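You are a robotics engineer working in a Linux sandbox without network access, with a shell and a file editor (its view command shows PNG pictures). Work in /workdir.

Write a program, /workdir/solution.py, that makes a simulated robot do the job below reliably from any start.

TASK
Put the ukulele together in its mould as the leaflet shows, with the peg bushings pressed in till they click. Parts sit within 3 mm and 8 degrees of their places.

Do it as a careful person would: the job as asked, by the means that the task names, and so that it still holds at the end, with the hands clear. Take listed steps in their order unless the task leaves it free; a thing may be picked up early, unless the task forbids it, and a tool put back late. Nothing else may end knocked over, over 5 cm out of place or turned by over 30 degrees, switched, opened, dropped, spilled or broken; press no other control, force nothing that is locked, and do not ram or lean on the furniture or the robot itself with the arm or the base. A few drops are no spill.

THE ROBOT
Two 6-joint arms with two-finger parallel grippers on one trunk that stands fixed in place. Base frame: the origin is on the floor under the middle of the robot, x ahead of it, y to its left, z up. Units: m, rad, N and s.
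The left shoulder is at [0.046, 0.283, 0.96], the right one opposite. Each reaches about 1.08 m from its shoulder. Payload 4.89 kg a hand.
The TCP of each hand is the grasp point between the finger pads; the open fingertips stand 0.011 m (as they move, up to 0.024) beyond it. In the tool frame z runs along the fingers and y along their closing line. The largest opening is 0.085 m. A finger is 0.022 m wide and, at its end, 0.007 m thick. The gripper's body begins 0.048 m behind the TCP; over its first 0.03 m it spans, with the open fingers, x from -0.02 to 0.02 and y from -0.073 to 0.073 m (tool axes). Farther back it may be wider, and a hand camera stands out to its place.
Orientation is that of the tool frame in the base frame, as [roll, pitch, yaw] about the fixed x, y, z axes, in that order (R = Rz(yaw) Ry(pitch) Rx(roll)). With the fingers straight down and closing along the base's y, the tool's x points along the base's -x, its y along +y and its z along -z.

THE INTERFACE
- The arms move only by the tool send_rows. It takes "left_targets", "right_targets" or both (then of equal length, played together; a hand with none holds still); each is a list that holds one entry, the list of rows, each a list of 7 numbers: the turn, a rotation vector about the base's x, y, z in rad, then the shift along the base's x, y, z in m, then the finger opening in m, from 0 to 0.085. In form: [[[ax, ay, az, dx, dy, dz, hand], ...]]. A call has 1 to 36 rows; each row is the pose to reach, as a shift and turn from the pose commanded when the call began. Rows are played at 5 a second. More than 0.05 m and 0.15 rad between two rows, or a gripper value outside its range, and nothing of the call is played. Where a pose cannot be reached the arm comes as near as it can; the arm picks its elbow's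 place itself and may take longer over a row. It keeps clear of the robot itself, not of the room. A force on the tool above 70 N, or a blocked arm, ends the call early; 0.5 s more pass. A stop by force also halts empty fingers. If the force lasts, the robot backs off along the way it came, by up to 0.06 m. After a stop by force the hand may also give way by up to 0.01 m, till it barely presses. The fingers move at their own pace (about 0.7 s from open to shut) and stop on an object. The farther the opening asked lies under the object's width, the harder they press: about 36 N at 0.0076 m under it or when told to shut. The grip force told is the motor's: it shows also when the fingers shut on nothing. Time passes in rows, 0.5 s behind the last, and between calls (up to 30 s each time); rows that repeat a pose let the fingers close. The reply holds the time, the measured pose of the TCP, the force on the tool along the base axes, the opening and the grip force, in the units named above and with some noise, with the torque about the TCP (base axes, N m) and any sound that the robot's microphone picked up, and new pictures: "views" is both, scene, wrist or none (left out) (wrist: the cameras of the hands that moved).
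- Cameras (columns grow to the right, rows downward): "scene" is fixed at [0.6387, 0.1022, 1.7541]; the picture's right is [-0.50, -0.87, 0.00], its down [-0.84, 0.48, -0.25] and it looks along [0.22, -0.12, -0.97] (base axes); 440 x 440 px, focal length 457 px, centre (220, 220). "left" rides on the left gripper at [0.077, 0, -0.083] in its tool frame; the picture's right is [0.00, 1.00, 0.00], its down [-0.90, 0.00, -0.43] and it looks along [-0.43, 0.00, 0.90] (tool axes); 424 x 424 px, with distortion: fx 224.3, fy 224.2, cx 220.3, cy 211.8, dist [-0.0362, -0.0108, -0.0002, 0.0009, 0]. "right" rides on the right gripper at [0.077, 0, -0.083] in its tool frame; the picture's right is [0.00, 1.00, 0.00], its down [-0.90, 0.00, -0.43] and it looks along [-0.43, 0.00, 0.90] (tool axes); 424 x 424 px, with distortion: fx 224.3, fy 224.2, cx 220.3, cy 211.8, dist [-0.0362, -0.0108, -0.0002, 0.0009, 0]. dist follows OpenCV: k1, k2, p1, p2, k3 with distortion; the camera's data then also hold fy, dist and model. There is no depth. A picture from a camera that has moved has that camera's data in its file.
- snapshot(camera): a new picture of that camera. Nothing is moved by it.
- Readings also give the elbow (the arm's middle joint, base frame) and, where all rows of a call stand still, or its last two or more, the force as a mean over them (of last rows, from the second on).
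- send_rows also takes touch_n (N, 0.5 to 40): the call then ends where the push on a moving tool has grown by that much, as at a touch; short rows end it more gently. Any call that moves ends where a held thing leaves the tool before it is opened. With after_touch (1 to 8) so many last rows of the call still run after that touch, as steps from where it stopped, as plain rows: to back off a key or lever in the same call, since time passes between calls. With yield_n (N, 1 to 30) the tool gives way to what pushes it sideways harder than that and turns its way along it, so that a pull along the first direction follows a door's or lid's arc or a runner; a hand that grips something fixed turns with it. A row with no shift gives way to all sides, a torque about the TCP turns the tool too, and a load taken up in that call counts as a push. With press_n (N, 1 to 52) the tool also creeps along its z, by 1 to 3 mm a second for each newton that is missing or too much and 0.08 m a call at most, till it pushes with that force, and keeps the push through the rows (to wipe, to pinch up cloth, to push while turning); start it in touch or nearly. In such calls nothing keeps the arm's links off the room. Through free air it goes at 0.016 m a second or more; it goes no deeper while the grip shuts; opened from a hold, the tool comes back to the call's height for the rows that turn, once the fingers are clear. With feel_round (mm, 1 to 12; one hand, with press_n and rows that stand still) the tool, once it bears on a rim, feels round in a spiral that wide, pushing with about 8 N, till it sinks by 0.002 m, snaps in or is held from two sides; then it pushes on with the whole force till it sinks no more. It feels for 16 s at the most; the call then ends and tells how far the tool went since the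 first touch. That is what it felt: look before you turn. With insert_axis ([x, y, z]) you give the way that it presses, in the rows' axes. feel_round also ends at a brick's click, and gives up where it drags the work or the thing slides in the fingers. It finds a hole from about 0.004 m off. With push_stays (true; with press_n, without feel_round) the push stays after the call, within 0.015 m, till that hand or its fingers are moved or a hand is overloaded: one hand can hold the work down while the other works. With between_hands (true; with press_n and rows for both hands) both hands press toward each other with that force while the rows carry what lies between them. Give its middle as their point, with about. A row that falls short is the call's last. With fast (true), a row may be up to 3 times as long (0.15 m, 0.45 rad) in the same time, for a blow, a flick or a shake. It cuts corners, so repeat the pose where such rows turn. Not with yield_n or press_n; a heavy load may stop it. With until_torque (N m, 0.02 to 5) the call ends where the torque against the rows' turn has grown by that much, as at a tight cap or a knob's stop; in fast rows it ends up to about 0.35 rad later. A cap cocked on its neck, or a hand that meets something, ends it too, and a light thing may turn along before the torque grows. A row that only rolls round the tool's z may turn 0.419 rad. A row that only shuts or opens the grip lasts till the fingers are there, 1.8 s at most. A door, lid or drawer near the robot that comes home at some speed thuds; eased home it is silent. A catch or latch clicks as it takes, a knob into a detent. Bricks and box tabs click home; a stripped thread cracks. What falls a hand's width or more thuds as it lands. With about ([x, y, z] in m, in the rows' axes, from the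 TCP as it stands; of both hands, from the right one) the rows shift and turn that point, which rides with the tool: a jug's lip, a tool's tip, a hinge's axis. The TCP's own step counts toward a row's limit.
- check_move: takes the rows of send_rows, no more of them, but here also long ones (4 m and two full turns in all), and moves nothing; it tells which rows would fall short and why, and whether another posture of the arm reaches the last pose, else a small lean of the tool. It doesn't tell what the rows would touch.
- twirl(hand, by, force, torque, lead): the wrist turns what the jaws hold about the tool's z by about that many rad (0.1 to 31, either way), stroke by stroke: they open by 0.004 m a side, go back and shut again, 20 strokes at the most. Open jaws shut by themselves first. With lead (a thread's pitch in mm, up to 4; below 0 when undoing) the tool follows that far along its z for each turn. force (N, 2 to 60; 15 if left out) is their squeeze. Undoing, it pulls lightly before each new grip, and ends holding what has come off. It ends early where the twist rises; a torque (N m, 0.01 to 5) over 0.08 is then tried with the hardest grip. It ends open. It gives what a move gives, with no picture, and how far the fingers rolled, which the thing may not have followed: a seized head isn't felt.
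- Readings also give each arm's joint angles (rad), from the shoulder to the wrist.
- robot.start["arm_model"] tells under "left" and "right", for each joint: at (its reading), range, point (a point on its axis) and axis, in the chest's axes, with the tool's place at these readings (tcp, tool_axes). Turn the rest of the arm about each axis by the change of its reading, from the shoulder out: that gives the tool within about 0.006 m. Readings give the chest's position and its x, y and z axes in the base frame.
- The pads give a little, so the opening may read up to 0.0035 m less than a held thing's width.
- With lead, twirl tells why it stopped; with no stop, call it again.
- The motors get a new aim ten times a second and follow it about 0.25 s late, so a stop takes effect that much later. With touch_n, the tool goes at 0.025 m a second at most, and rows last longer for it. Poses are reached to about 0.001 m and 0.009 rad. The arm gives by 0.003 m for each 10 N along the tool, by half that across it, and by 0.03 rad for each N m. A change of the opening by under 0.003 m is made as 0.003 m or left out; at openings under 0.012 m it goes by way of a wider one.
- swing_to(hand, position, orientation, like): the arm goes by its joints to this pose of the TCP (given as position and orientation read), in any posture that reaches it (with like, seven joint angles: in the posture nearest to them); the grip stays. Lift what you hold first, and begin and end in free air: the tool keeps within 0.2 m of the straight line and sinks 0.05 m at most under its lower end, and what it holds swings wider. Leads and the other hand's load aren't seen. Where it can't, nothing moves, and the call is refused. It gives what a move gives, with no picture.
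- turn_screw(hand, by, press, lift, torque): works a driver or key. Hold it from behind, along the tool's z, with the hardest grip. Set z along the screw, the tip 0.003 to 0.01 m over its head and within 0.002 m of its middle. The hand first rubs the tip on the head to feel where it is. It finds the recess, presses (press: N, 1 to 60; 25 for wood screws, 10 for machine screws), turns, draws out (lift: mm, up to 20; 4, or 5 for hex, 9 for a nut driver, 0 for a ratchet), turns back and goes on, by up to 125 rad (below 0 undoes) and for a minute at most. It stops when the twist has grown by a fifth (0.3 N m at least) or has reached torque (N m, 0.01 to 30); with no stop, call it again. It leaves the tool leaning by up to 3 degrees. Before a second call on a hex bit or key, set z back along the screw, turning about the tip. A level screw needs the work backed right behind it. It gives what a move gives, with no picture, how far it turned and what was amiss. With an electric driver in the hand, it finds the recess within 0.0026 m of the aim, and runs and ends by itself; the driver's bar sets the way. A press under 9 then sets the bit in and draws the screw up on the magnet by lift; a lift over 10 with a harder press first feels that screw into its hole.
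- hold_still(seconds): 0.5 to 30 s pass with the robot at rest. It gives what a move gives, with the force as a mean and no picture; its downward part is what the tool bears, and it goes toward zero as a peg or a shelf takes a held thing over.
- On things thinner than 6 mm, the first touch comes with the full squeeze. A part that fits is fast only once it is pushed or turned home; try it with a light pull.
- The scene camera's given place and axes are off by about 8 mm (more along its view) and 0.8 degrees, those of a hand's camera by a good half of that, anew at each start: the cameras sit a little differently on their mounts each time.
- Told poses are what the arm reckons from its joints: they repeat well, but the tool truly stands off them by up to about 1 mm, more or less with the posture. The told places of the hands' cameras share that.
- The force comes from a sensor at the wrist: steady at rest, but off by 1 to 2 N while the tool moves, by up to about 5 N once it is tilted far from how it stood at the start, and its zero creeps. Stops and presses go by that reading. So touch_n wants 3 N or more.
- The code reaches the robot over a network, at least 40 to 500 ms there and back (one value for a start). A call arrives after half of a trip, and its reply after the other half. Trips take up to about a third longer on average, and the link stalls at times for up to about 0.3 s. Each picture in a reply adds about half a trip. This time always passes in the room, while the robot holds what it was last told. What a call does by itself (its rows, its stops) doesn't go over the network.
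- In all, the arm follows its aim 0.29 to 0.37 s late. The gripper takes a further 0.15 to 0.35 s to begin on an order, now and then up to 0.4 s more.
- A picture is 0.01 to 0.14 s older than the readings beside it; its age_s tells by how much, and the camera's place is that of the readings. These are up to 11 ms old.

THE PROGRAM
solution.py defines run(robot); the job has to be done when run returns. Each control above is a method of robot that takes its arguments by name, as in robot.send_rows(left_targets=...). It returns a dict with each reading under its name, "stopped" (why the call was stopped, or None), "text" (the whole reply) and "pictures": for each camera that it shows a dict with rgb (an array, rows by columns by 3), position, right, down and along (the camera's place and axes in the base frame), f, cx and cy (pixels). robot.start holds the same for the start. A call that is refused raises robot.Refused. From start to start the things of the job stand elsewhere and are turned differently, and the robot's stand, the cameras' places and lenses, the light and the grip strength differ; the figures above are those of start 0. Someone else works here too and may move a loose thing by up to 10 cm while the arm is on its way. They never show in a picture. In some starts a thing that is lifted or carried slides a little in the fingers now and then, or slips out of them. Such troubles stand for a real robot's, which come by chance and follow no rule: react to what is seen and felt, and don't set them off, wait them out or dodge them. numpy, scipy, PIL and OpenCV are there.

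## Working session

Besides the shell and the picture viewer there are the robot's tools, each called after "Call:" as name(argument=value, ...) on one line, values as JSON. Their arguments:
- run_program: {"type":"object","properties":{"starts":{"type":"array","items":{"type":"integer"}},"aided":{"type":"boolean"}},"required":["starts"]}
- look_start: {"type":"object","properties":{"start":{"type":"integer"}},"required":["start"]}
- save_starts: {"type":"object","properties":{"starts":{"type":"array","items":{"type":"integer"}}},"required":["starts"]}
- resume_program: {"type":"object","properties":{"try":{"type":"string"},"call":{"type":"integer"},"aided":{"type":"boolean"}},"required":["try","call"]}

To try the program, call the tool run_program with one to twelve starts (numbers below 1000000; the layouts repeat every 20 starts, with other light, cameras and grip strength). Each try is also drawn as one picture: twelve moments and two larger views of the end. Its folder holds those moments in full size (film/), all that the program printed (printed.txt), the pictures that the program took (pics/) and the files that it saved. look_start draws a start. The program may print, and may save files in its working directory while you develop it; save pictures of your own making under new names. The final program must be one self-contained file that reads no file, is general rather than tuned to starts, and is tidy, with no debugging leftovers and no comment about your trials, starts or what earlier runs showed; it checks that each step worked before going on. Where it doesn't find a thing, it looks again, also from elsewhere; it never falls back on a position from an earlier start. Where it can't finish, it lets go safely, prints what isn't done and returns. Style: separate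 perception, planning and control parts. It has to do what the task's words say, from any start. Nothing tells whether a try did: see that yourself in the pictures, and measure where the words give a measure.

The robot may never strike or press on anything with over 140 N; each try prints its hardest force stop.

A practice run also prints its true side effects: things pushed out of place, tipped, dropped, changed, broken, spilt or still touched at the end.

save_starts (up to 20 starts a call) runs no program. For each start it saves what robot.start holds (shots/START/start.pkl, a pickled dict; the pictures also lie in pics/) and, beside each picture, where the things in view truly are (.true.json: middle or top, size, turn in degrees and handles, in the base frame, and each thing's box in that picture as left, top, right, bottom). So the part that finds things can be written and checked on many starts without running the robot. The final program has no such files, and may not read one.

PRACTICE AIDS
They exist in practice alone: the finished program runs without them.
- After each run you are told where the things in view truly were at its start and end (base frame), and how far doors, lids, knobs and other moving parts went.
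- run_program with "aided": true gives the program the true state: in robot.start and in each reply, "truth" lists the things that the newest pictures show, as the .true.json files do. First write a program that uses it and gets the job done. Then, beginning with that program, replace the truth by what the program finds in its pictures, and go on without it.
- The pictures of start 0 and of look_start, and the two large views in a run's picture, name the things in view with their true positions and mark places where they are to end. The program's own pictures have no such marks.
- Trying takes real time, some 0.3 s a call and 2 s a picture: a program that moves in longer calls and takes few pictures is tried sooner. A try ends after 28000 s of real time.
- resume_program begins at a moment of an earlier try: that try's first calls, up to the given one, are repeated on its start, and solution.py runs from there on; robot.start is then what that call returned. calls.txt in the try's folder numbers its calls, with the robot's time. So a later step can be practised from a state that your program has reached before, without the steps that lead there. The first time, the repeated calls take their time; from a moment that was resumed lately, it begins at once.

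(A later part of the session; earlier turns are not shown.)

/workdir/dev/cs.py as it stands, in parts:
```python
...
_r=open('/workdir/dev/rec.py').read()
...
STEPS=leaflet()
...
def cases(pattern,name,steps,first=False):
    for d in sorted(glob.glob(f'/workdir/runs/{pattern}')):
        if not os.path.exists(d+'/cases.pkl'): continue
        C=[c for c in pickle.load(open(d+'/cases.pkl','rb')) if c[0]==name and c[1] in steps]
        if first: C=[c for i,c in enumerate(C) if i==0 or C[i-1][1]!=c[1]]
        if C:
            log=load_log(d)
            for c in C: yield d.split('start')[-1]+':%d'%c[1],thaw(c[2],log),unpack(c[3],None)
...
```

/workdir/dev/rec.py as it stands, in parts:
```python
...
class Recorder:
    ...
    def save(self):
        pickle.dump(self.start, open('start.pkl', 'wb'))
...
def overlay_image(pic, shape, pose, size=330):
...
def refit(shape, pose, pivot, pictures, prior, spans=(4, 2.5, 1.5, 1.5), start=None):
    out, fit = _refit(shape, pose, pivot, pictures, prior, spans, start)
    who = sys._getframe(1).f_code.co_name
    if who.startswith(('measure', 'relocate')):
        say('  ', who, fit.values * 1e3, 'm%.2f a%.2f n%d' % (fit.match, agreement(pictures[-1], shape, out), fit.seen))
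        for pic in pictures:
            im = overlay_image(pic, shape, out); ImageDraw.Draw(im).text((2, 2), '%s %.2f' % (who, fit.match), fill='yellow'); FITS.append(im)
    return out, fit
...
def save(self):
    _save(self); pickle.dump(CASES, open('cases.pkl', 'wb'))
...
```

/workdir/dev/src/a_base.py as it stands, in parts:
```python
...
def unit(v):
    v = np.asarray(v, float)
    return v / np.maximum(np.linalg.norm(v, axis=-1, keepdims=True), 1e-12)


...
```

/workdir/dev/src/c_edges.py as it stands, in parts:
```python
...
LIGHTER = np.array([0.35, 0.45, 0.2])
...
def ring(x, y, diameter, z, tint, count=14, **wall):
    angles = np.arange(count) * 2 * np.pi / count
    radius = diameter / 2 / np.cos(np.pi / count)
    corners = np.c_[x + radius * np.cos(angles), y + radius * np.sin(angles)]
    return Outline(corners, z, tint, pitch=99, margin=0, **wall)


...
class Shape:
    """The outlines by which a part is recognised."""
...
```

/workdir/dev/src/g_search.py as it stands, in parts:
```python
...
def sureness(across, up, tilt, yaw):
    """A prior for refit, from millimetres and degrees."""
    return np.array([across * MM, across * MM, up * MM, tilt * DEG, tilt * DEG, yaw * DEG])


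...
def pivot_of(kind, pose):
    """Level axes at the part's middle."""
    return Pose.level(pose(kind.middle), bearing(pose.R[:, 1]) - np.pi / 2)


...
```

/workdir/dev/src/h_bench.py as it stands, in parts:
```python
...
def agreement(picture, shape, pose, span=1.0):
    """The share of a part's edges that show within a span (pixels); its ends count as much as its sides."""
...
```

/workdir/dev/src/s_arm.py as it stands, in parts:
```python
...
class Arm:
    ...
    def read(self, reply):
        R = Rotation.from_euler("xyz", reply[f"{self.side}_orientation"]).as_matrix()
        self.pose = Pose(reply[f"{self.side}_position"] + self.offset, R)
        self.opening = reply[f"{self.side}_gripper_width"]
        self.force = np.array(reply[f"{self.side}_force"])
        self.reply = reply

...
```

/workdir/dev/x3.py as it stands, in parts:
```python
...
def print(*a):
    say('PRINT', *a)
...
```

```bash
cd /workdir/dev/src; cat t_job.py
```

```text
@dataclass
class Hold:
    """A part in a hand; 'up' is the direction, in the tool's frame, in which it was lifted."""
    arm: Arm
    thing: Thing
    grip: Grip
    up: np.ndarray

    @property
    def pose(self):
        return self.arm.pose @ self.grip.tool.inv

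    @property
    def bulk(self):
        return self.arm.bulk(self.grip.tool.inv(part_cloud(self.thing.kind)))

    def keys(self, step):
        return self.grip.tool.inv(np.c_[np.array(step.keys) * MM, np.zeros(len(step.keys))])


HOVER = 2.5
PATIENCE = 8
STRADDLE = 7.5 * MM
SURVEY = {"left": [(-280, -190), (-290, 10), (-190, 85), (-80, 85), (30, 0), (-70, -200)],
          "right": [(190, -190), (175, 10), (55, -10), (50, -215)]}


class Job:
    """The assembly, step by step."""

    def __init__(self, robot):
        self.robot = robot
        self.arms = {side: Arm(robot, side) for side in ("left", "right")}
        self.models = {side: arm.model for side, arm in self.arms.items()}
        self.bench = self.working = self.hold = None

    # ---- getting about

    def relief(self):
        return self.bench.relief(without=self.hold and self.hold.thing)

    def airspace(self):
        """What a hand has to clear in flight; things that are not of the kit count as 6 cm high."""
        return Relief(self.bench.floor + 0.06, self.bench.pieces())

    def hover(self, arm, pose):
        """Flies the empty hand to the pose, or as near to it as is clear and in reach."""
        arm.fly(arm.model.in_reach(clear_of(self.relief(), pose, arm.bulk(), 0.011)), self.airspace())

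    def approach(self, arm, pose):
        """Brings the empty hand to a pose near by, over everything if it has to turn."""
        if abs(arm.model.posture(pose)[5] - arm.model.posture(arm.aim)[5]) > 0.15:
            self.hover(arm, pose)
        arm.sidle(pose)

    def draw_out(self):
        """Lifts the held part out of whatever it sticks in. If it has jammed there, the hand lets go of it."""
        arm, kind = self.hold.arm, self.hold.thing.kind
        sunk = -self.relief().clearance(self.hold.pose(part_cloud(kind)))
        if sunk > 2 * MM and arm.feel(arm.model.in_reach(arm.aim.shifted(Z * sunk), 0.3).p - arm.aim.p, force=15):
            self.release()
            raise Trouble(f"the {kind.name} has jammed")

    def carry(self, target):
        """Takes the held part to where the tool has this pose, slowly and low over the bench."""
        arm, thing, bench = self.hold.arm, self.hold.thing, self.bench
        relief = Relief(bench.floor, bench.pieces(without=thing) + [bench.mould(piece) for piece in bench.CLUTTER])
        path = np.array([arm.aim.p, target.p]) if thing.kind.stand else even_path(bench, relief, arm.aim.p, target.p)
        arm.move(low_route(arm.model, relief, arm.aim, target, path, self.hold.bulk))

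    def park(self, arm):
        spot_below = np.r_[arm.model.base[:2] + (0.55, 0), self.bench.floor + 0.04]
        arm.fly(vantage(arm.model, spot_below, 0.3), self.airspace())

    def nearer_side(self, point):
        return "left" if point[1] > self.bench.mould.p[1] - 0.075 else "right"

    def use(self, side):
        """Clears the bench for this arm."""
        if self.working not in (None, side):
            self.park(self.arms[self.working])
        self.working = side
        return self.arms[side]

    # ---- looking

    def view(self, side, point, distance):
        arm = self.use(side)
        self.hover(arm, vantage(arm.model, point, distance))
        return arm.look()

    def overview(self, side, shift=0):
        """Pictures of this arm's half of the bench."""
        return [self.view(side, self.bench.mould(np.array([u + shift, v + shift, 25]) * MM), 0.23) for u, v in SURVEY[side]]

    def locate_mould(self):
        """The mould as the scene camera has it. If it doesn't show, the hands draw back for another look."""
        scene = self.robot.start["pictures"]["scene"]
        for _ in range(3):
            mould, fit = find_mould(Picture(scene, told_pose(scene)))
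            if fit.match > 0.3:
                return mould
            for arm in self.arms.values():
                arm.go(arm.aim.shifted((-0.05, 0.06 * np.sign(arm.model.base[1]), 0.02)))
            scene = self.robot.snapshot(camera="scene")["pictures"]["scene"]
        raise Trouble("the mould is not to be seen")

    def survey(self):
        """Finds the mould, calibrates both hand cameras on it, and finds the parts."""
        self.bench, pictures = Bench(self.locate_mould()), []
        for side, arm in self.arms.items():
            views = self.overview(side)
            arm.mount, mould, _ = calibrate(views, self.bench.mould)
            if not pictures:
                self.bench = Bench(mould)
            arm.correct(self.bench.mould.p - mould.p)
            arm.model.floor = self.bench.floor
            for picture in views:
                picture.tool = picture.tool.shifted(arm.offset)
                picture.aim(arm.mount)
            pictures += views
        self.bench.take_stock(pictures)
        if any(map(self.bench.missing, self.bench.SEARCH_ORDER)):
            self.bench.take_stock(self.overview("right", -35) + self.overview("left", 35))

    def views_round(self, kind, point):
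        """Three pictures of the place where a part may lie."""
        side = self.nearer_side(point)
        self.use(side).asked = WIDEST
        point = np.r_[point[:2], self.bench.relief().height(point, 10) + 0.005]
        return [self.view(side, point + 0.04 * heading(angle * DEG), 0.155 + kind.radius / 2) for angle in (70, 190, 310)]

    def look_for(self, kind, seat, point, pictures):
        """Finds a missing part: in the pictures of a point if it is there, else anywhere on the bench."""
        found = [best_find(pictures, kind, self.bench, point, seat, 0.11)] if pictures else [(0, None)]
        if found[0][0] < SURE:
            wide = self.overview(self.working, 15) + self.overview(other_side(self.working), 15)
            for pose in sightings(wide, kind, self.bench, *self.bench.area, 4):
                point = pose(kind.middle)
                found.append(best_find(self.views_round(kind, point), kind, self.bench, point, seat, 0.035))
                if found[-1][0] > SURE:
                    break
        score, thing = max(found, key=lambda entry: entry[0])
        if score < LIKELY:
            raise Trouble(f"no {kind.name} is to be found")
        self.bench.add(thing)
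        return thing

    def look_closely(self, arm, thing, tool):
        """Measures a loose thing once more, from behind the pose that is to take it."""
        pictures = []
        if thing.kind.is_long:
            self.hover(arm, looking(thing.middle, 0.09 + thing.kind.radius, tool.R))
            pictures.append(arm.look())
        elif thing.astray:
            pictures.append(self.view(arm.side, thing.middle, 0.13))
        self.hover(arm, stepped_back(tool, 0.015))
        pose = relocate(thing, pictures + [arm.look()], self.bench)
        if pose is None:
            raise Trouble(f"the {thing.kind.name} has moved")
        thing.pose = pose

    def sight(self):
        """Measures how the part sits in the fingers. Returns the picture, with the part hidden."""
        arm, kind, grip = self.hold.arm, self.hold.thing.kind, self.hold.grip
        picture = arm.look()
        pose = measure_held(picture, kind, self.hold.pose, grip.point, arm.pose.R @ self.hold.up)
        if pose is None:
            raise Trouble(f"the {kind.name} is not in the fingers")
        self.hold.grip = Grip(grip.pinch, pose.inv @ arm.pose)
        picture.hide(pose, kind.pieces)
        return picture

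    def find_seat(self, pictures, step, host, place, thing):
        """The pose that a part should take, as these pictures have it; 'place' is that pose in its host."""
        point = host.pose(place.p)
        for picture in pictures:
            cover(picture, [other for other in self.bench.things if other not in (host, thing)], point[2] + step.sunk * MM)
        shape = step.landmarks or (host.kind.shape if host.kind is MOULD else host.kind.shape.on_any_ground)
        return measure_host(pictures, shape, host.pose, point) @ place

    def seated_pose(self, picture, step, host, thing):
        """The pose in which a picture shows the part in its seat; None if it doesn't."""
        kind, around, picture = step.kind, picture.twin(), picture.twin()
        around.hide(host.pose @ step.seat, kind.pieces)
        seat = self.find_seat([around], step, host, step.seat, thing)
        cover(picture, [other for other in self.bench.things if other is not thing], seat(kind.corners)[:, 2].max())
        pose = measure_seated(picture, step, seat)
        if pose is None or np.linalg.norm(pose(kind.corners) - seat(kind.corners), axis=1).max() > 2.5 * MM:
            return None
        return pose

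    # ---- taking a part and setting it down

    def pinch(self, arm, thing, grip, pose):
        """Closes the fingers on the thing, which is at this pose."""
        arm.fingers(0)
        if not grip.width - min(3.5 * MM, grip.width / 2) < arm.opening < grip.width + 2.5 * MM:
            raise Trouble(f"the fingers missed the {thing.kind.name}")
        self.hold = Hold(arm, thing, Grip(grip.pinch, pinched(grip, pose.inv @ arm.pose)), way_out(arm.pose) @ arm.pose.R)
        arm.holds = True

    def take(self, arm, thing, grip):
        """Takes a loose thing from above."""
        arm.asked = grip.opening
        self.look_closely(arm, thing, thing.pose @ grip.tool)
        tool = thing.pose @ grip.tool
        arm.sidle(clear_of(self.relief(), tool, arm.bulk(), 5 * MM))
        is_flat = thing.astray and np.ptp(thing.pose(thing.kind.corners)[:, 2]) < 5.5 * MM
        if arm.feel(tool.p - arm.aim.p - Z * is_flat * MM, force=4):
            if arm.pose.p[2] > tool.p[2] + (1.5 + thing.astray) * MM:
                raise Trouble(f"the fingers met something at the {thing.kind.name}")
            arm.go(arm.aim.shifted(Z * 0.7 * MM))
        elif thing.kind.pocket and not thing.astray:
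            arm.settle(tool, grip.tool.inv(grip.point)[None], 0.25 * MM, along=tool.R[:, 1])
        self.pinch(arm, thing, grip, thing.pose)
        if thing.astray:
            self.draw_out()

    def release(self):
        hold, self.hold = self.hold, None
        hold.thing.pose = hold.arm.held_at @ hold.grip.tool.inv
        hold.arm.loosen()

    def set_down(self, tool):
        """Carries the held part to where the tool has this pose, lowers it till it bears, and lets go."""
        arm = self.hold.arm
        self.carry(clear_of(self.relief(), tool, self.hold.bulk, 6 * MM))
        arm.feel(Z * (tool.p[2] - arm.aim.p[2] - 3 * MM), force=2.5, pace=0.002)
        self.release()

    def rise(self, arm):
        """Lifts the open hand off what it has set down."""
        arm.go(arm.model.in_reach(arm.aim.shifted(way_out(arm.aim) * 0.02), 0.3), 0.008)

    def let_go(self, planner):
        """Sets down what is held, where it came from if that is in reach, and lifts the hand clear."""
        arm = self.hold.arm if self.hold else self.arms[self.working]
        try:
            if arm.holds:
                grip = self.hold.grip
                stops = [stop for stop in (self.hold.thing.pose, *planner.stops) if planner.setting(arm.side, grip, stop) < np.inf]
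                self.set_down(stops[0] @ grip.tool if stops else arm.aim.shifted(-Z * self.relief().clearance(arm.aim(self.hold.bulk))))
        except Trouble as trouble:
            print(f"{planner.kind.name}: {trouble}")
        if self.hold:
            self.release()
        elif not arm.asked:
            arm.loosen()
        self.rise(arm)

    def ferry(self, arm, brace, plan):
        """Takes a brace aslant and sets it down on the free bench."""
        arm.asked, way = plan.opening, way_out(plan.tool) * 0.016
        self.approach(arm, plan.tool.shifted(way))
        if arm.feel(-way):
            arm.go(arm.aim.shifted(Z * 0.7 * MM))
        arm.fingers(0)
        if not 4 * MM < arm.opening < 14 * MM:
            raise Trouble(f"the fingers missed the {brace.kind.name}")
        self.hold, arm.holds = Hold(arm, brace, Grip(brace.kind.pinches[0], brace.pose.inv @ arm.pose), -Z), True
        self.set_down(plan.landing.shifted(-Z * 3 * MM))
        arm.fingers(0.022)

    def shove(self, arm, thing, poses):
        """Moves a part along the bench with the shut fingers."""
        self.approach(arm, poses[0].shifted(Z * 0.012))
        arm.feel(-Z * 0.012)
        arm.play(poses[1:], touch_n=12)
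        thing.pose = thing.pose.shifted((arm.pose.p - poses[0].p) * (1, 1, 0))

    def bring_near(self, brace):
        """Brings a brace that lies too far off for a square grip nearer to the free bench."""
        arm = self.use("left")
        for has_looked in (False, True):
            ferry = plan_ferry(self.bench, arm.model, brace)
            shove = None if ferry else plan_shove(self.bench, arm.model, brace)
            if not ferry and not shove:
                raise Trouble(f"the {brace.kind.name} is out of reach")
            arm.asked = ferry.opening if ferry else 0.0
            if not has_looked:
                self.look_closely(arm, brace, ferry.tool if ferry else shove[0])
        if ferry:
            self.ferry(arm, brace, ferry)
        else:
            self.shove(arm, brace, shove)

    def restage(self, thing, planner):
        """Brings a part that can't go to its seat as it lies into a better pose."""
        side = self.nearer_side(thing.middle)
        if lies_far(self.bench, thing):
            self.bring_near(thing)
        elif plan := planner.detour():
            self.take(self.use(plan.side), thing, plan.grip)
            self.set_down(plan.goal @ self.hold.grip.tool)
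        elif poses := plan_sweep(self.bench, self.models[side], thing):
            arm = self.use(side)
            arm.asked = 0.0
            self.hover(arm, poses[0])
            self.shove(arm, thing, poses)
        else:
            raise Trouble(f"there is no way to take the {thing.kind.name}")
        self.rise(self.arms[self.working])

    def hand_over(self, plan):
        """Passes the held part to the other hand."""
        giver, taker, thing = self.hold.arm, self.arms[plan.side], self.hold.thing
        self.carry(plan.meeting @ self.hold.grip.tool)
        self.sight()
        pose = self.hold.pose
        tool = pose @ plan.grip.tool
        near = backed(tool, 0.05)
        if pose.apart(plan.meeting)[1] > 8 * DEG or not taker.model.reaches(tool, near):
            raise Trouble(f"the {thing.kind.name} has turned in the fingers")
        taker.asked = plan.grip.opening + RELEASE_GAP
        taker.fly(self.aside(taker, near), self.airspace())
        try:
            taker.move(straight(taker.aim, near, 0.03) + straight(near, tool, 0.008))
            self.pinch(taker, thing, plan.grip, pose)
        except Trouble:
            self.withdraw(taker)
            raise
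        self.working = plan.side
        self.withdraw(giver)
        taker.fingers(0)

    @staticmethod
    def aside(arm, pose):
        """A pose above this one and toward the arm's own side."""
        return arm.model.in_reach(pose.shifted((0, 0.13 * np.sign(arm.model.base[1]), 0.07)))

    def withdraw(self, arm):
        """Takes a hand away from a part that the other one holds."""
        arm.fingers(0.02)
        away = backed(arm.aim, 0.05)
        arm.move(straight(arm.aim, away, 0.015) + straight(away, self.aside(arm, away), 0.03))
        self.park(arm)

    # ---- putting it in

    def lower(self, step, seat, width):
        """Lowers the held part from over its seat. Returns whether it went in."""
        arm, grip = self.hold.arm, self.hold.grip
        tool = seat @ grip.tool
        depth = max(step.drop * MM, overlap(tool, (grip.width, grip.slack), self.relief())) if step.drop else -1.5 * MM

        def is_in():
            x, y, z = self.hold.pose.p - seat.p
            return z + max(0.0, np.hypot(x, y) - MM) < (depth if step.drop else step.early * MM) + 1.5 * MM

        over = (seat @ (step.lead or Pose()) @ grip.tool).shifted(Z * (step.entry + HOVER) * MM)
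        arm.sidle(over)
        arm.settle(over, self.hold.keys(step), step.play * MM)
        if step.lead and (arm.feel(-Z * step.entry * MM, pace=0.002) or arm.play([tool.shifted(Z * HOVER * MM)], touch_n=6)):
            return False
        arm.feel(Z * (tool.p[2] + depth - arm.aim.p[2]), force=3 if step.drop else 4, pace=0.002)
        if not is_in() and step.nudge:
            arm.push(step.nudge, 8)
            if step.kind is PEG and self.hold.thing.astray:
                self.twist_in(is_in)
            if not is_in():
                arm.feel_round(width)
                arm.push(step.nudge, 5)
            arm.ease_off()
        if step.kind is NUT and abs(drift := seat.inv(self.hold.pose.p)[1]) > MM:
            arm.feel(-seat.R[:, 1] * drift, force=8)
        return is_in()

    def twist_in(self, is_in):
        """Turns a peg to and fro on its slot, till it drops in."""
        arm, axis = self.hold.arm, Pose(self.hold.pose.p)
        local = axis.inv @ arm.aim
        for angle in np.array([1, 2, 1, 0, -1, -2, -3, -4, -2, 0, 2, 3, 4, 2, 0]) * 6 * DEG:
            end = axis @ Pose(R=turn(Z * angle)) @ local
            if not is_in() and arm.model.reaches(end):
                arm.push(4, 5, end)

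    def rock_in(self, step, seat, short):
        """Rocks a brace into its notches, feeling for the far one's back. Returns whether it went in."""
        arm, grip = self.hold.arm, self.hold.grip
        plan = plan_rocking(arm.model, step.kind, seat, grip, short)
        if not plan:
            raise Trouble(f"the {step.kind.name} cannot be brought to its seat")
        entry, way, onward = plan
        arm.sidle(entry[0])
        arm.settle(entry[0], self.hold.keys(step), step.play * MM)
        unloaded = arm.force[2]
        arm.go(entry[1], 1.2 * MM)
        if not arm.feel(onward * (short + 3.5) * MM, force=4, pace=MM):
            return False
        miss = onward * (onward @ (arm.pose.p - way[0].p))
        if arm.play([pose.shifted(miss) for a, b in zip(way, way[1:]) for pose in straight(a, b, 1.2 * MM)]):
            return False
        bears = arm.feel(Z * ((seat @ grip.tool).p[2] - arm.aim.p[2] - 4.5 * MM), force=9, pace=0.002)
        return (bears or arm.force[2] > unloaded + 2.5) and (self.hold.pose.p - seat.p)[2] < 1.3 * MM

    def insert(self, step, host, place):
        """Carries the held part over its seat and lowers it in. Returns the seat."""
        arm, thing, relief = self.hold.arm, self.hold.thing, self.relief()
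        for attempt in range(2 if thing.kind in BRACES else 4):
            pictures = []
            for back, *aside in step.views:
                view = stepped_back(host.pose @ place @ self.hold.grip.tool, (step.entry + HOVER) * MM, back * MM)
                view = view.shifted(host.pose.R[:, :2] @ aside * MM)
                view = arm.model.in_reach(clear_of(relief, view, self.hold.bulk, 5 * MM), 0.1)
                if attempt or pictures:
                    arm.sidle(view)
                else:
                    self.carry(view)
                pictures.append(self.sight())
            seat = self.find_seat(pictures, step, host, place, thing)
            if self.rock_in(step, seat, 2.2 + attempt) if thing.kind in BRACES else self.lower(step, seat, 1 + attempt):
                return seat
            self.draw_out()
        raise Trouble(f"the {thing.kind.name} does not go in")

    def shake_down(self, arm):
        """Sways a bushing that has caught on the rim of its hole till it drops in under the fingertips."""
        middle = arm.aim
        for offset in (0, 1, -1, 0, 1.5, -1.5, 0.5, -0.5):
            arm.fingers(STRADDLE)
            if arm.opening < STRADDLE + 2.5 * MM:
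                arm.go(middle)
                return
            start = middle.shifted(ahead(middle) * offset * MM)
            arm.move([start.shifted(Z * MM), start])
            arm.fingers(0.017)
            arm.move([start.shifted(start.R[:, 1] * y * MM) for y in (1, 2, 3, 3.5, 3.5, 1, -1, -2, -3, -3.5, -3.5, 0)])
        raise Trouble("the bushing does not drop into its hole")

    def press_home(self, arm, seat):
        """Presses on a bushing's flange, a fingertip to each side of the post, till it clicks or stands flush."""
        over, heights = arm.aim, []
        for force in (34, 40, 46):
            arm.feel(-Z * 0.008, pace=0.002)
            heights.append(arm.pose(hand_cloud(round(STRADDLE / MM))[0])[:, 2].min() - seat(BUSHING.corners)[:, 2].max())
            clicked = heights[-1] < heights[0] - 1.3 * MM
            if not clicked and heights[-1] < 4.5 * MM:
                clicked = "snap" in arm.push(force, 9)
                arm.ease_off()
            arm.fingers(0.014)
            arm.go(over, 0.004)
            if clicked:
                return
            arm.fingers(STRADDLE)
        if heights[-1] > 0:
            raise Trouble("the bushing did not click")

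    def inspect(self, arm, step, host, thing):
        """Looks whether the part sits in its seat."""
        relief, kind = self.relief(), step.kind
        above = clear_of(relief, arm.aim, arm.bulk(), 0.012)
        if kind.is_long:
            arm.go(above, 0.015)
            picture = self.view(arm.side, thing.middle, 0.09 + kind.radius)
        else:
            arm.sidle(clear_of(relief, stepped_back(above, 0), arm.bulk(), 0.012))
            picture = arm.look()
        pose = self.seated_pose(picture, step, host, thing)
        if pose is None:
            raise Trouble(f"the {kind.name} does not show in its place")
        thing.pose = pose

    def fit(self, step, thing, host, plan):
        """Takes a part, puts it in and checks that it sits."""
        if plan.fetch:
            self.take(self.use(other_side(plan.side)), thing, plan.fetch)
            self.hand_over(plan)
        else:
            self.take(self.use(plan.side), thing, plan.grip)
        arm = self.hold.arm
        seat = self.insert(step, host, host.pose.inv @ plan.goal)
        self.release()
        thing.pose = seat
        if step.kind is BUSHING:
            self.shake_down(arm)
            self.press_home(arm, seat)
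        thing.seated = True
        self.inspect(arm, step, host, thing)

    # ---- a whole step

    def look_again(self, step, host, thing):
        """Finds a part anew, be it in its seat or anywhere else."""
        kind, seat = step.kind, host.pose @ step.seat
        self.bench.things.remove(thing)
        pictures = self.views_round(kind, thing.middle)
        if np.hypot(*(thing.middle - seat(kind.middle))[:2]) < 0.05 and (thing.seated or kind is not BUSHING):
            poses = list(filter(None, (self.seated_pose(picture, step, host, thing) for picture in pictures)))
            if len(poses) > 1:
                self.bench.things.append(Thing(kind, poses[0].toward(poses[1], 0.5), seated=True))
                return self.bench.things[-1]
        found = self.look_for(kind, seat, thing.middle, pictures)
        found.pose = read_like(kind, found.pose, thing.pose)
        return found

    def next_part(self, step, host):
        """A loose part for the step. One that has not been seen yet is looked for."""
        for thing in self.bench.of_kind(step.kind, False):
            return thing
        self.bench.album = []
        return self.look_for(step.kind, host.pose @ step.seat, None, [])

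    def do(self, step):
        """Seats one part. Whenever something goes wrong, it lets go, looks again and starts afresh."""
        host, mishaps = self.bench.of_kind(step.host, True)[0], 0
        thing = self.next_part(step, host)
        self.bench.blot(thing)
        for _ in range(20):
            planner = Planner(self.bench, self.models, thing, step, host.pose)
            try:
                if plan := planner.direct(thing.pose):
                    return self.fit(step, thing, host, plan)
                self.restage(thing, planner)
            except Trouble as trouble:
                print(f"{step.kind.name}: {trouble}")
                self.let_go(planner)
                mishaps += 1
            thing = self.look_again(step, host, thing)
            if thing.seated:
                return
            if mishaps == PATIENCE:
                break
        raise Trouble(f"the {step.kind.name} could not be put in")

    def stand_clear(self):
        if self.bench and self.working:
            self.park(self.arms[self.working])


def run(robot):
    job, steps = Job(robot), leaflet()
    try:
        job.survey()
        while steps:
            job.do(steps[0])
            steps.pop(0)
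    except Trouble as trouble:
        print(f"Stopped: {trouble}. Not put in: {', '.join(step.kind.name for step in steps)}.")
    try:
        job.stand_clear()
    except Trouble as trouble:
        print(f"The hand is not clear: {trouble}.")
```

```bash
cd /workdir/dev; cat e3.py; cat cs.py; cat rec.py
```

```text
exec(open('/workdir/dev/cs.py').read())
def sc(p,step,seat,d):
    kind=step.kind; shape=Shape(ring(0,0,d,30.3,LIGHTER,count=12))
    pose=refit(shape,seat,pivot_of(kind,seat),[p],sureness(1.5,.5,0,0),(4,3,2,1.5,1.5))[0]
    return '%.2f/%.1f'%(agreement(p,shape,pose),1e3*np.linalg.norm(pose.p-seat.p))
for k in (16,19):
  for name,(p,step,seat),r in cases('042*','measure_seated',[k],first=True):
    host=seat@step.seat.inv; s=p.camera.p-seat((0,0,.03))
    print(name,'view %.0f'%np.degrees(np.arccos(unit(s)[2])),'pos',[sc(p,step,seat,d) for d in (2.8,3.2,3.6,4)],'other',[sc(p,STEPS[j],host@STEPS[j].seat,3.4) for j in range(16,20) if j!=k],[t['centre'][2] for t in p.truth if 'pin' in t['name'] and t['centre'][0]>.9])
exec(open('/workdir/dev/tk.py').read())
_r=open('/workdir/dev/rec.py').read()
exec(_r[_r.index('class Recorder'):_r.index('FITS = []')]); exec(_r[_r.index('def gd('):_r.index('_fit = Job.fit')])
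def loadjob(fn):
    n,o=pickle.load(open(fn,'rb')); return unpack(o,None)
STEPS=leaflet()
def load_log(d):
    if os.path.exists(d+'/log.pkl'): return pickle.load(open(d+'/log.pkl','rb'))[1]
    L=[]
    with open(d+'/log.pkls','rb') as f:
        while True:
            try: L.append(pickle.load(f))
            except EOFError: return L
def thaw(o,log):
    if isinstance(o,tuple) and o and isinstance(o[0],str):
        if o[0]=='#pic':
            r=log[o[1]][2]; d=list(r['pictures'].values())[0]; p=Picture(d,unpack(o[2],None),unpack(o[3],None),o[4]); p.clear=np.unpackbits(o[5])[:424*424].reshape(424,424).copy(); p.truth=r.get('truth',[]); p.call=o[1]; return p
        if o[0]=='#step': return [s for s in STEPS if s.kind.name==o[1] and (s.kind is NUT or np.allclose(s.place,o[2],atol=1.5))][0]
    if isinstance(o,list): return [thaw(v,log) for v in o]
    return unpack(o,None)
def cases(pattern,name,steps,first=False):
    for d in sorted(glob.glob(f'/workdir/runs/{pattern}')):
        if not os.path.exists(d+'/cases.pkl'): continue
        C=[c for c in pickle.load(open(d+'/cases.pkl','rb')) if c[0]==name and c[1] in steps]
        if first: C=[c for i,c in enumerate(C) if i==0 or C[i-1][1]!=c[1]]
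        if C:
            log=load_log(d)
            for c in C: yield d.split('start')[-1]+':%d'%c[1],thaw(c[2],log),unpack(c[3],None)
def logpic(job,log,k):
    """snapshot k of a log as a calibrated picture"""
    m,kw,r=log[k]; s=kw['camera']; a=job.arms[s]; d=r['pictures'][s]
    w=[x[2][s+'_gripper_width'] for x in log[:k] if x[0]!='snapshot'][-1]
    p=Picture(d,None,told_pose(d).shifted(a.offset)@a.told_mount.inv,w); p.aim(a.mount); p.truth=r.get('truth',[]); p.call=k; return p


# ---- dev: recorder, state, overlays
import pickle, time, traceback, os, sys
from PIL import Image, ImageDraw
np.set_printoptions(suppress=True, linewidth=200, precision=2)
class Recorder:
    def __init__(self, robot, base=0):
        self.robot, self.start, self.Refused, self.log, self.base, self.t = robot, robot.start, robot.Refused, [], base, 0
    def __getattr__(self, name):
        def call(**kw):
            reply = getattr(self.robot, name)(**kw)
            with open('log.pkls', 'ab') as f: pickle.dump((name, kw, reply), f)
            self.log.append((name, kw, {k: v for k, v in reply.items() if k != 'pictures'})); self.t = reply.get('t', self.t)
            extra = [l for l in reply['text'].split('\n') if not l.startswith(('t:', 'left', 'right', 'chest')) and l.strip()]
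            extra = [l for l in extra if 'as much as was asked' not in l and 'picture' not in l.lower() and not l.startswith('stops so far')]
            if extra and name != 'snapshot': say('   !', ' '.join(extra)[:300])
            return reply
        return call
    @property
    def n(self): return self.base + len(self.log)
    def save(self):
        pickle.dump(self.start, open('start.pkl', 'wb'))
OUT = []; ROBOT = [None]
def say(*a):
    line = ' '.join(str(x) for x in a); OUT.append(line); open('trace.txt', 'a').write(line + '\n')
KINDS = {k.name: k for k in Bench.SEARCH_ORDER + [MOULD, NECK.stand]}
KINDS['riser'], KINDS['riser2'] = SOUNDBOARD.stand, FRETBOARD.stand
def pack(o):
    if isinstance(o, Kind): return ('#kind', 'riser2' if o is FRETBOARD.stand else o.name)
    if isinstance(o, Picture): return ('#album', {k: pack(v) for k, v in o.__dict__.items() if k not in ('log', 'rgb')}, o.rgb.astype(np.uint8))
    if isinstance(o, Recorder): return ('#robot',)
    if type(o).__name__ in ('Pose', 'Arm', 'Kinematics', 'Bench', 'Thing', 'Job'):
        return ('#obj', type(o).__name__, {k: pack(v) for k, v in o.__dict__.items() if k not in ('reply', 'hold')})
    if isinstance(o, dict): return {pack(k): pack(v) for k, v in o.items()}
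    if isinstance(o, list): return [pack(v) for v in o]
    return o
def unpack(o, robot):
    if isinstance(o, tuple) and o and isinstance(o[0], str) and o[0].startswith('#'):
        if o[0] == '#kind': return KINDS[o[1]]
        if o[0] == '#robot': return robot
        if o[0] == '#album':
            x = object.__new__(Picture); x.__dict__.update(unpack(o[1], robot)); x.rgb = np.float32(o[2]); x.log = np.log(cv2.GaussianBlur(x.rgb, (0, 0), 0.6) + 12); return x
        x = object.__new__(globals()[o[1]]); x.hold = None; x.free_moves = 0; x.holds = x.astray = False
        x.__dict__.update({k: unpack(v, robot) for k, v in o[2].items()})
        if o[1] == 'Bench' and not hasattr(x, 'homes'):
            old = x.things; x.__init__(x.mould); x.things = []
            for t in old: x.add(t) if not t.seated else x.things.append(t)
        if o[1] == 'Job':
            x.models = {s: a.model for s, a in x.arms.items()}
            for m in x.models.values(): m.floor = x.bench.floor
        return x
    if isinstance(o, dict): return {unpack(k, robot): unpack(v, robot) for k, v in o.items()}
    if isinstance(o, list): return [unpack(v, robot) for v in o]
    return o
FITS = []
def overlay_image(pic, shape, pose, size=330):
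    placed = pic.camera.inv @ pose; e = shape(placed.inv.p); al = pic.pixels(placed(e.point))
    al = al[np.all((al > 0) & (al < 424), 1)]
    e = e.only(pic.shows(pic.pixels(placed(e.point)))); at = np.zeros((0, 2)); ok = []
    if len(e.point):
        at, n = pic.normals(e, placed); off, w = pic.find_edges(at, n, e.tint, 1.5); ok = (abs(off) < .8) & (w > .2)
    if not len(al): al = np.array([[0, 0], [423, 423.]])
    c, r = (al.min(0) + al.max(0)) / 2, max(np.ptp(al, axis=0).max() / 2 + 8, 26); s = size / (2 * r)
    M = np.array([[s, 0, size / 2 - s * c[0]], [0, s, size / 2 - s * c[1]]])
    o = cv2.warpAffine(pic.rgb, M, (size, size), flags=cv2.INTER_CUBIC)
    im = Image.fromarray((255 * (np.clip(o, 0, 255) / 255) ** .7).astype(np.uint8)); d = ImageDraw.Draw(im)
    for p, k in zip(at @ M[:, :2].T + M[:, 2], ok): d.ellipse([p[0] - 1, p[1] - 1, p[0] + 1, p[1] + 1], fill=(0, 255, 255) if k else (255, 0, 255))
    return im
_refit = refit
def refit(shape, pose, pivot, pictures, prior, spans=(4, 2.5, 1.5, 1.5), start=None):
    out, fit = _refit(shape, pose, pivot, pictures, prior, spans, start)
    who = sys._getframe(1).f_code.co_name
    if who.startswith(('measure', 'relocate')):
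        say('  ', who, fit.values * 1e3, 'm%.2f a%.2f n%d' % (fit.match, agreement(pictures[-1], shape, out), fit.seen))
        for pic in pictures:
            im = overlay_image(pic, shape, out); ImageDraw.Draw(im).text((2, 2), '%s %.2f' % (who, fit.match), fill='yellow'); FITS.append(im)
    return out, fit
def flush(name):
    if FITS:
        M = Image.new('RGB', (330 * min(len(FITS), 5), 330 * ((len(FITS) + 4) // 5)))
        for k, im in enumerate(FITS): M.paste(im, (330 * (k % 5), 330 * (k // 5)))
        M.save(name + '.png'); FITS.clear()
_feel, _settle, _fingers = Arm.feel, Arm.settle, Arm.fingers
def feel(self, step, force=3.0, pace=0.004):
    p = self.pose; r = _feel(self, step, force, pace)
    say('   feel', force, 'asked %.1f' % (step[2] * 1e3), 'went', (self.pose.p - p.p) * 1e3, r, 'F', self.force, 'w', self.opening, *['h %.2f' % (1e3 * (self.pose(hand_cloud(8)[0])[:, 2].min() - s(BUSHING.corners)[:, 2].max())) for s in ROBOT[1:]]); return r
def settle(self, target, keys, play, along=None):
    n = self.robot.n; _settle(self, target, keys, play, along)
    say('   settle', self.robot.n - n, ((self.pose(keys) - target(keys)) * 1e3).ravel())
def fingers(self, opening):
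    _fingers(self, opening); say('   fingers', round(opening * 1e3, 1), self.opening * 1e3, 'F', self.force)
Arm.feel, Arm.settle, Arm.fingers = feel, settle, fingers
def begin(robot, state=None):
    robot = ROBOT[0] = Recorder(robot)
    if state:
        n, o = pickle.load(open(state, 'rb')); robot.base = n
        return robot, unpack(o, robot)
    job = Job(robot); job.survey()
    say('missing', [k.name for k in Bench.SEARCH_ORDER if job.bench.missing(k)])
    return robot, job
def checkpoint(robot, job, k):
    pickle.dump((robot.n, pack(job)), open('state%02d.pkl' % k, 'wb'))
_round = Arm.feel_round
def feel_round(self, *a, **k):
    p = self.pose; t = self.robot.t; _round(self, *a, **k); say('   round', a, 'went', (self.pose.p - p.p) * 1e3, 'F', self.force, 'dt %.1f' % (self.robot.t - t))
Arm.feel_round = feel_round
_push = Arm.push
def push(self, *a, **k):
    p = self.pose; r = _push(self, *a, **k); say('   push', a[:2], 'went', (self.pose.p - p.p) * 1e3, 'F', self.force, r); return r
Arm.push = push
_lower = Job.lower
def lower(self, step, seat, width):
    r = _lower(self, step, seat, width); say('   lower', r, seat.inv(self.hold.pose.p) * 1e3); return r
Job.lower = lower

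def gd(g, pose):
    T = pose @ g.tool; return '%s %s w%d lean%.0f az%.0f' % ('A' if T.R[2, 0] > 0 else 'B', np.round(g.tool.inv(g.point)[0] * 1e3) if g.cost else np.round(g.pinch.point[:2]), g.pinch.width, np.degrees(np.arccos(-.99999*T.R[2, 2])), np.degrees(bearing(T.R[:, 2])))
def pd(t): return '%s %s yaw%.1f up%s' % (t.kind.name, (t.middle * 1e3).round(1), np.degrees(bearing(t.pose.R[:, 1])) - 90, t.pose.R[2].round(2))
_fit = Job.fit
def fit(self, step, thing, host, plan):
    say('  plan', plan.side, pd(thing), '|', gd(plan.fetch or plan.grip, thing.pose), '|', gd(plan.grip, plan.goal), 'call', self.robot.n); _fit(self, step, thing, host, plan)
Job.fit = fit
_ferry, _shove = Job.ferry, Job.shove
def td(T): return 'lean%.0f az%.0f' % (np.degrees(np.arccos(-.99999*T.R[2, 2])), np.degrees(bearing(T.R[:, 2])))
def ferry(self, arm, brace, plan):
    say('  ferry', pd(brace), td(plan.tool), 'roll%.0f' % np.degrees(np.arcsin(abs(plan.tool.R[2, 1]))), 'call', self.robot.n); _ferry(self, arm, brace, plan)
def shove(self, arm, brace, poses):
    say('  shove', pd(brace), td(poses[0]), (poses[-1].p - poses[0].p) * 1e3, 'call', self.robot.n); _shove(self, arm, brace, poses)
Job.ferry, Job.shove = ferry, shove
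_sight = Job.sight
def sight(self):
    before = self.hold.pose; kind = self.hold.thing.kind; arm = self.hold.arm
    try: return _sight(self)
    finally:
        after = self.hold.pose; T = [t for t in self.robot.log[-1][2].get('truth', []) if kind.name.split()[-1] in t['name']]
        m0, m1 = before(kind.middle), after(kind.middle); T = sorted(T, key=lambda t: np.linalg.norm(t['centre'] - m0))[:1]
        say('   sight moved', (m1 - m0) * 1e3, np.degrees(turn_vector(after.R @ before.R.T)), *[('truth', np.round((t['centre'] - m1) * 1e3, 1).tolist(), t['tilt'], round(np.degrees(after.tilt))) for t in T])
Job.sight = sight

CASES = []
_look = Arm.look
def look(self):
    p = _look(self); p.call = len(self.robot.log) - 1; return p
Arm.look = look
def frozen(o):
    if isinstance(o, Picture): return ('#pic', getattr(o, 'call', None), pack(o.camera), pack(o.tool), o.opening, np.packbits(o.clear))
    if isinstance(o, Step): return ('#step', o.kind.name, o.place)
    if isinstance(o, list): return [frozen(v) for v in o]
    if isinstance(o, Shape) or callable(o) and not isinstance(o, Pose): return None
    return pack(o)
def cased(f):
    def g(*a):
        n = len(CASES); args = [frozen(v) for v in a]; r = f(*a); CASES.append((f.__name__, STEP[0], args, pack(r))); return r
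    g.__name__ = f.__name__; return g
STEP = [0]
measure_held, measure_host, measure_seated, relocate = map(cased, (measure_held, measure_host, measure_seated, relocate))
_save = Recorder.save
def save(self):
    _save(self); pickle.dump(CASES, open('cases.pkl', 'wb'))
Recorder.save = save
def truth_of(robot, kind, near):
    T = [t for m, _, r in robot.log[-6:] if m == 'snapshot' for t in r.get('truth', []) if kind.name.split()[-1] in t['name'].split()[-1]]
    return [(np.round(np.array(t['centre']) * 1e3).tolist(), t['yaw'], t['tilt']) for t in sorted(T, key=lambda t: np.linalg.norm((t['centre'] - near)[:2]))[:1]]
_rediscover = rediscover
def rediscover(pictures, kind, bench, around, seat, reach, propped=False):
    t0 = time.process_time(); r = _rediscover(pictures, kind, bench, around, seat, reach, propped)
    say('   found %.2f' % r[0], r[1] and pd(r[1]), r[1] and r[1].astray, 'TRUTH', truth_of(ROBOT[0], kind, r[1].middle if r[1] else around), 'around', around * 1e3, 'cpu %.0f' % (time.process_time() - t0), 'call', ROBOT[0].n)
    if r[1]:
        im = overlay_image(pictures[0], r[1].shape, r[1].pose); ImageDraw.Draw(im).text((2, 2), 'found %.2f' % r[0], fill='yellow'); FITS.append(im)
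    return r
_pinch = Job.pinch
def pinch(self, arm, *a):
    _pinch(self, arm, *a); self.robot.pinched = (self.robot.t, arm.pose.p)
Job.pinch = pinch
_let_go = Job.let_go
def let_go(self, planner):
    t, p = self.robot.__dict__.get('pinched', (0, 0)); arm = self.arms[self.working]
    if self.hold and not self.hold.arm.holds: say('  SLIP', planner.kind.name, 'after %.1f s' % (self.robot.t - t), (arm.held_at.p - p) * 1e3, 'call', self.robot.n)
    return _let_go(self, planner)
Job.let_go = let_go
_detour = Planner.detour
def detour(self):
    t0 = time.process_time(); plan = _detour(self)
    say('  detour', pd(self.thing), plan and (plan.side, gd(plan.grip, self.thing.pose), gd(plan.grip, plan.goal), pd(Thing(self.kind, plan.goal))), 'cpu %.0f' % (time.process_time() - t0)); return plan
Planner.detour = detour
_rock = Job.rock_in
def rock_in(self, step, seat, short):
    r = _rock(self, step, seat, short); say('   rock', r, seat.inv(self.hold.pose.p) * 1e3); return r
Job.rock_in = rock_in
_press_home = Job.press_home
def press_home(self, arm, seat):
    ROBOT[1:] = [seat]
    try: _press_home(self, arm, seat)
    finally: del ROBOT[1:]
Job.press_home = press_home
```

```bash
cd /workdir/dev; cat > e3.py <<'EOF'
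exec(open('/workdir/dev/cs.py').read())
shape=Shape(ring(0,0,3.2,30.3,LIGHTER,count=12))
ims=[]
def sc(p,step,seat,show):
    kind=step.kind
    pose,fit=refit(shape,seat,pivot_of(kind,seat),[p],sureness(1.5,.5,0,0),(4,3,2,1.5,1.5))
    if show: ims.append(overlay_image(p,shape,pose,160))
    return '%.2f/%.1f/n%d'%(agreement(p,shape,pose),1e3*np.linalg.norm(pose.p-seat.p),fit.seen)
for k in (16,17,18,19):
  for name,(p,step,seat),r in cases('04[02]*','measure_seated',[k],first=True):
    host=seat@step.seat.inv; s=p.camera.p-seat((0,0,.03))
    print(name,'view %.0f'%np.degrees(np.arccos(unit(s)[2])),'pos',sc(p,step,seat,k in(16,19)),'empty',[sc(p,STEPS[j],host@STEPS[j].seat,k==16 and j==17) for j in range(k+1,20)])
M=Image.new('RGB',(1600,160*((len(ims)+9)//10)))
for i,im in enumerate(ims): M.paste(im,(160*(i%10),160*(i//10)))
M.save('/workdir/v/a.png')
EOF
time python e3.py
```

```text
Traceback (most recent call last):
  File "/workdir/dev/e3.py", line 12, in <module>
    print(name,'view %.0f'%np.degrees(np.arccos(unit(s)[2])),'pos',sc(p,step,seat,k in(16,19)),'empty',[sc(p,STEPS[j],host@STEPS[j].seat,k==16 and j==17) for j in range(k+1,20)])
                                                                   ~~^^^^^^^^^^^^^^^^^^^^^^^^^
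  File "/workdir/dev/e3.py", line 7, in sc
    if show: ims.append(overlay_image(p,shape,pose,160))
                        ^^^^^^^^^^^^^
NameError: name 'overlay_image' is not defined

real	0m1.145s
user	0m0.930s
sys	0m0.311s
```

View /workdir/v/a.png

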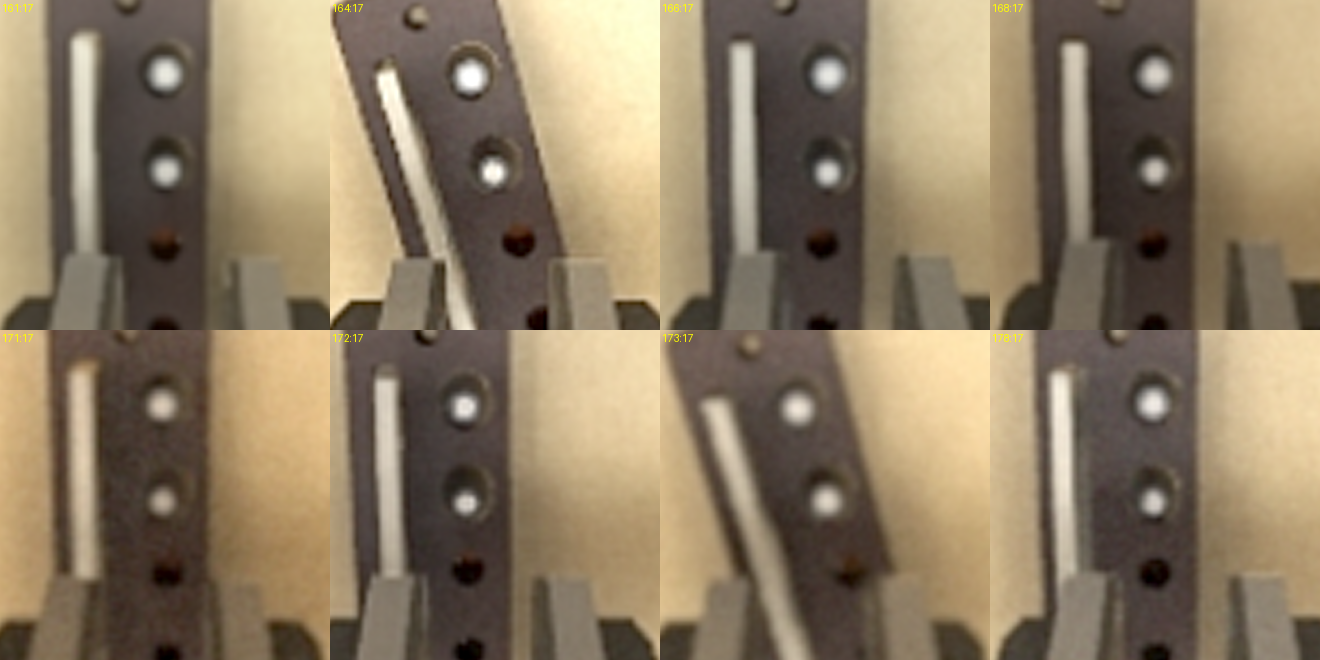

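```bash
cd /workdir/dev; cat >> cs.py <<'EOF'
from PIL import Image, ImageDraw
exec(_r[_r.index('def overlay_image'):_r.index('_refit = refit')])
EOF
time python e3.py
```

```text
131:16 view 2 pos 1.00/0.4/n12 empty ['0.00/2.4/n2', '0.00/0.0/n0', '0.00/0.0/n0']
161:16 view 11 pos 1.00/0.2/n12 empty ['0.31/1.9/n12', '0.00/0.0/n3', '0.00/0.0/n0']
164:16 view 12 pos 1.00/0.2/n12 empty ['0.25/1.7/n12', '0.31/0.7/n12', '0.58/0.6/n9']
166:16 view 14 pos 1.00/0.3/n12 empty ['0.38/1.1/n12', '0.42/0.5/n7', '0.00/0.0/n1']
168:16 view 13 pos 1.00/0.1/n12 empty ['0.25/1.3/n12', '0.42/0.6/n7', '0.00/0.0/n0']
171:16 view 13 pos 1.00/0.4/n12 empty ['0.88/1.4/n7', '0.00/0.0/n0', '0.00/0.0/n0']
172:16 view 17 pos 1.00/0.1/n12 empty ['0.62/1.2/n12', '0.25/0.7/n9', '0.00/0.0/n0']
173:16 view 12 pos 1.00/0.2/n12 empty ['0.38/1.2/n12', '0.00/0.0/n1', '0.00/0.0/n0']
178:16 view 13 pos 1.00/0.2/n12 empty ['0.31/1.5/n12', '0.00/0.7/n3', '0.00/0.0/n0']
179:16 view 16 pos 1.00/0.2/n12 empty ['0.25/0.3/n5', '0.00/0.0/n0', '0.00/0.0/n0']
131:17 view 3 pos 0.88/0.6/n12 empty ['0.17/0.7/n6', '0.00/0.0/n0']
161:17 view 15 pos 1.00/0.2/n12 empty ['0.25/1.3/n12', '0.25/0.4/n12']
164:17 view 16 pos 1.00/0.3/n12 empty ['0.44/1.3/n12', '0.00/0.0/n0']
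166:17 view 17 pos 1.00/0.2/n12 empty ['0.31/1.1/n12', '0.25/0.5/n12']
168:17 view 17 pos 1.00/0.3/n12 empty ['0.25/1.2/n12', '0.25/0.4/n12']
171:17 view 18 pos 1.00/0.3/n12 empty ['0.56/1.1/n12', '0.56/0.4/n12']
172:17 view 20 pos 0.44/2.7/n12 empty ['0.31/1.3/n12', '0.38/1.7/n12']
173:17 view 16 pos 1.00/0.3/n12 empty ['0.19/1.3/n9', '0.00/0.0/n0']
178:17 view 17 pos 1.00/0.3/n12 empty ['0.25/0.9/n12', '0.50/0.2/n12']
179:17 view 18 pos 1.00/0.4/n12 empty ['0.31/0.4/n12', '0.00/0.0/n0']
131:18 view 2 pos 1.00/0.2/n12 empty ['0.31/0.9/n12']
161:18 view 16 pos 1.00/0.2/n12 empty ['0.25/1.1/n7']
164:18 view 16 pos 1.00/0.3/n12 empty ['0.75/1.1/n6']
166:18 view 18 pos 1.00/0.3/n12 empty ['0.25/0.7/n8']
168:18 view 18 pos 1.00/0.3/n12 empty ['0.00/0.8/n2']
171:18 view 18 pos 1.00/0.2/n12 empty ['0.75/0.9/n7']
172:18 view 20 pos 1.00/0.1/n12 empty ['0.00/0.0/n0']
173:18 view 17 pos 1.00/0.1/n12 empty ['0.00/0.0/n0']
178:18 view 17 pos 1.00/0.5/n12 empty ['0.50/1.4/n2']
179:18 view 19 pos 1.00/0.3/n12 empty ['0.50/0.5/n12']
131:19 view 3 pos 0.44/1.1/n12 empty []
161:19 view 18 pos 1.00/0.1/n12 empty []
164:19 view 19 pos 0.88/0.2/n12 empty []
166:19 view 22 pos 1.00/0.3/n12 empty []
168:19 view 22 pos 1.00/0.4/n12 empty []
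171:19 view 21 pos 1.00/0.1/n12 empty []
172:19 view 24 pos 1.00/0.1/n12 empty []
173:19 view 19 pos 1.00/0.1/n12 empty []
178:19 view 21 pos 1.00/0.1/n12 empty []
179:19 view 25 pos 0.56/1.5/n12 empty []
real	0m5.690s
user	0m4.070s
sys	0m1.735s
```

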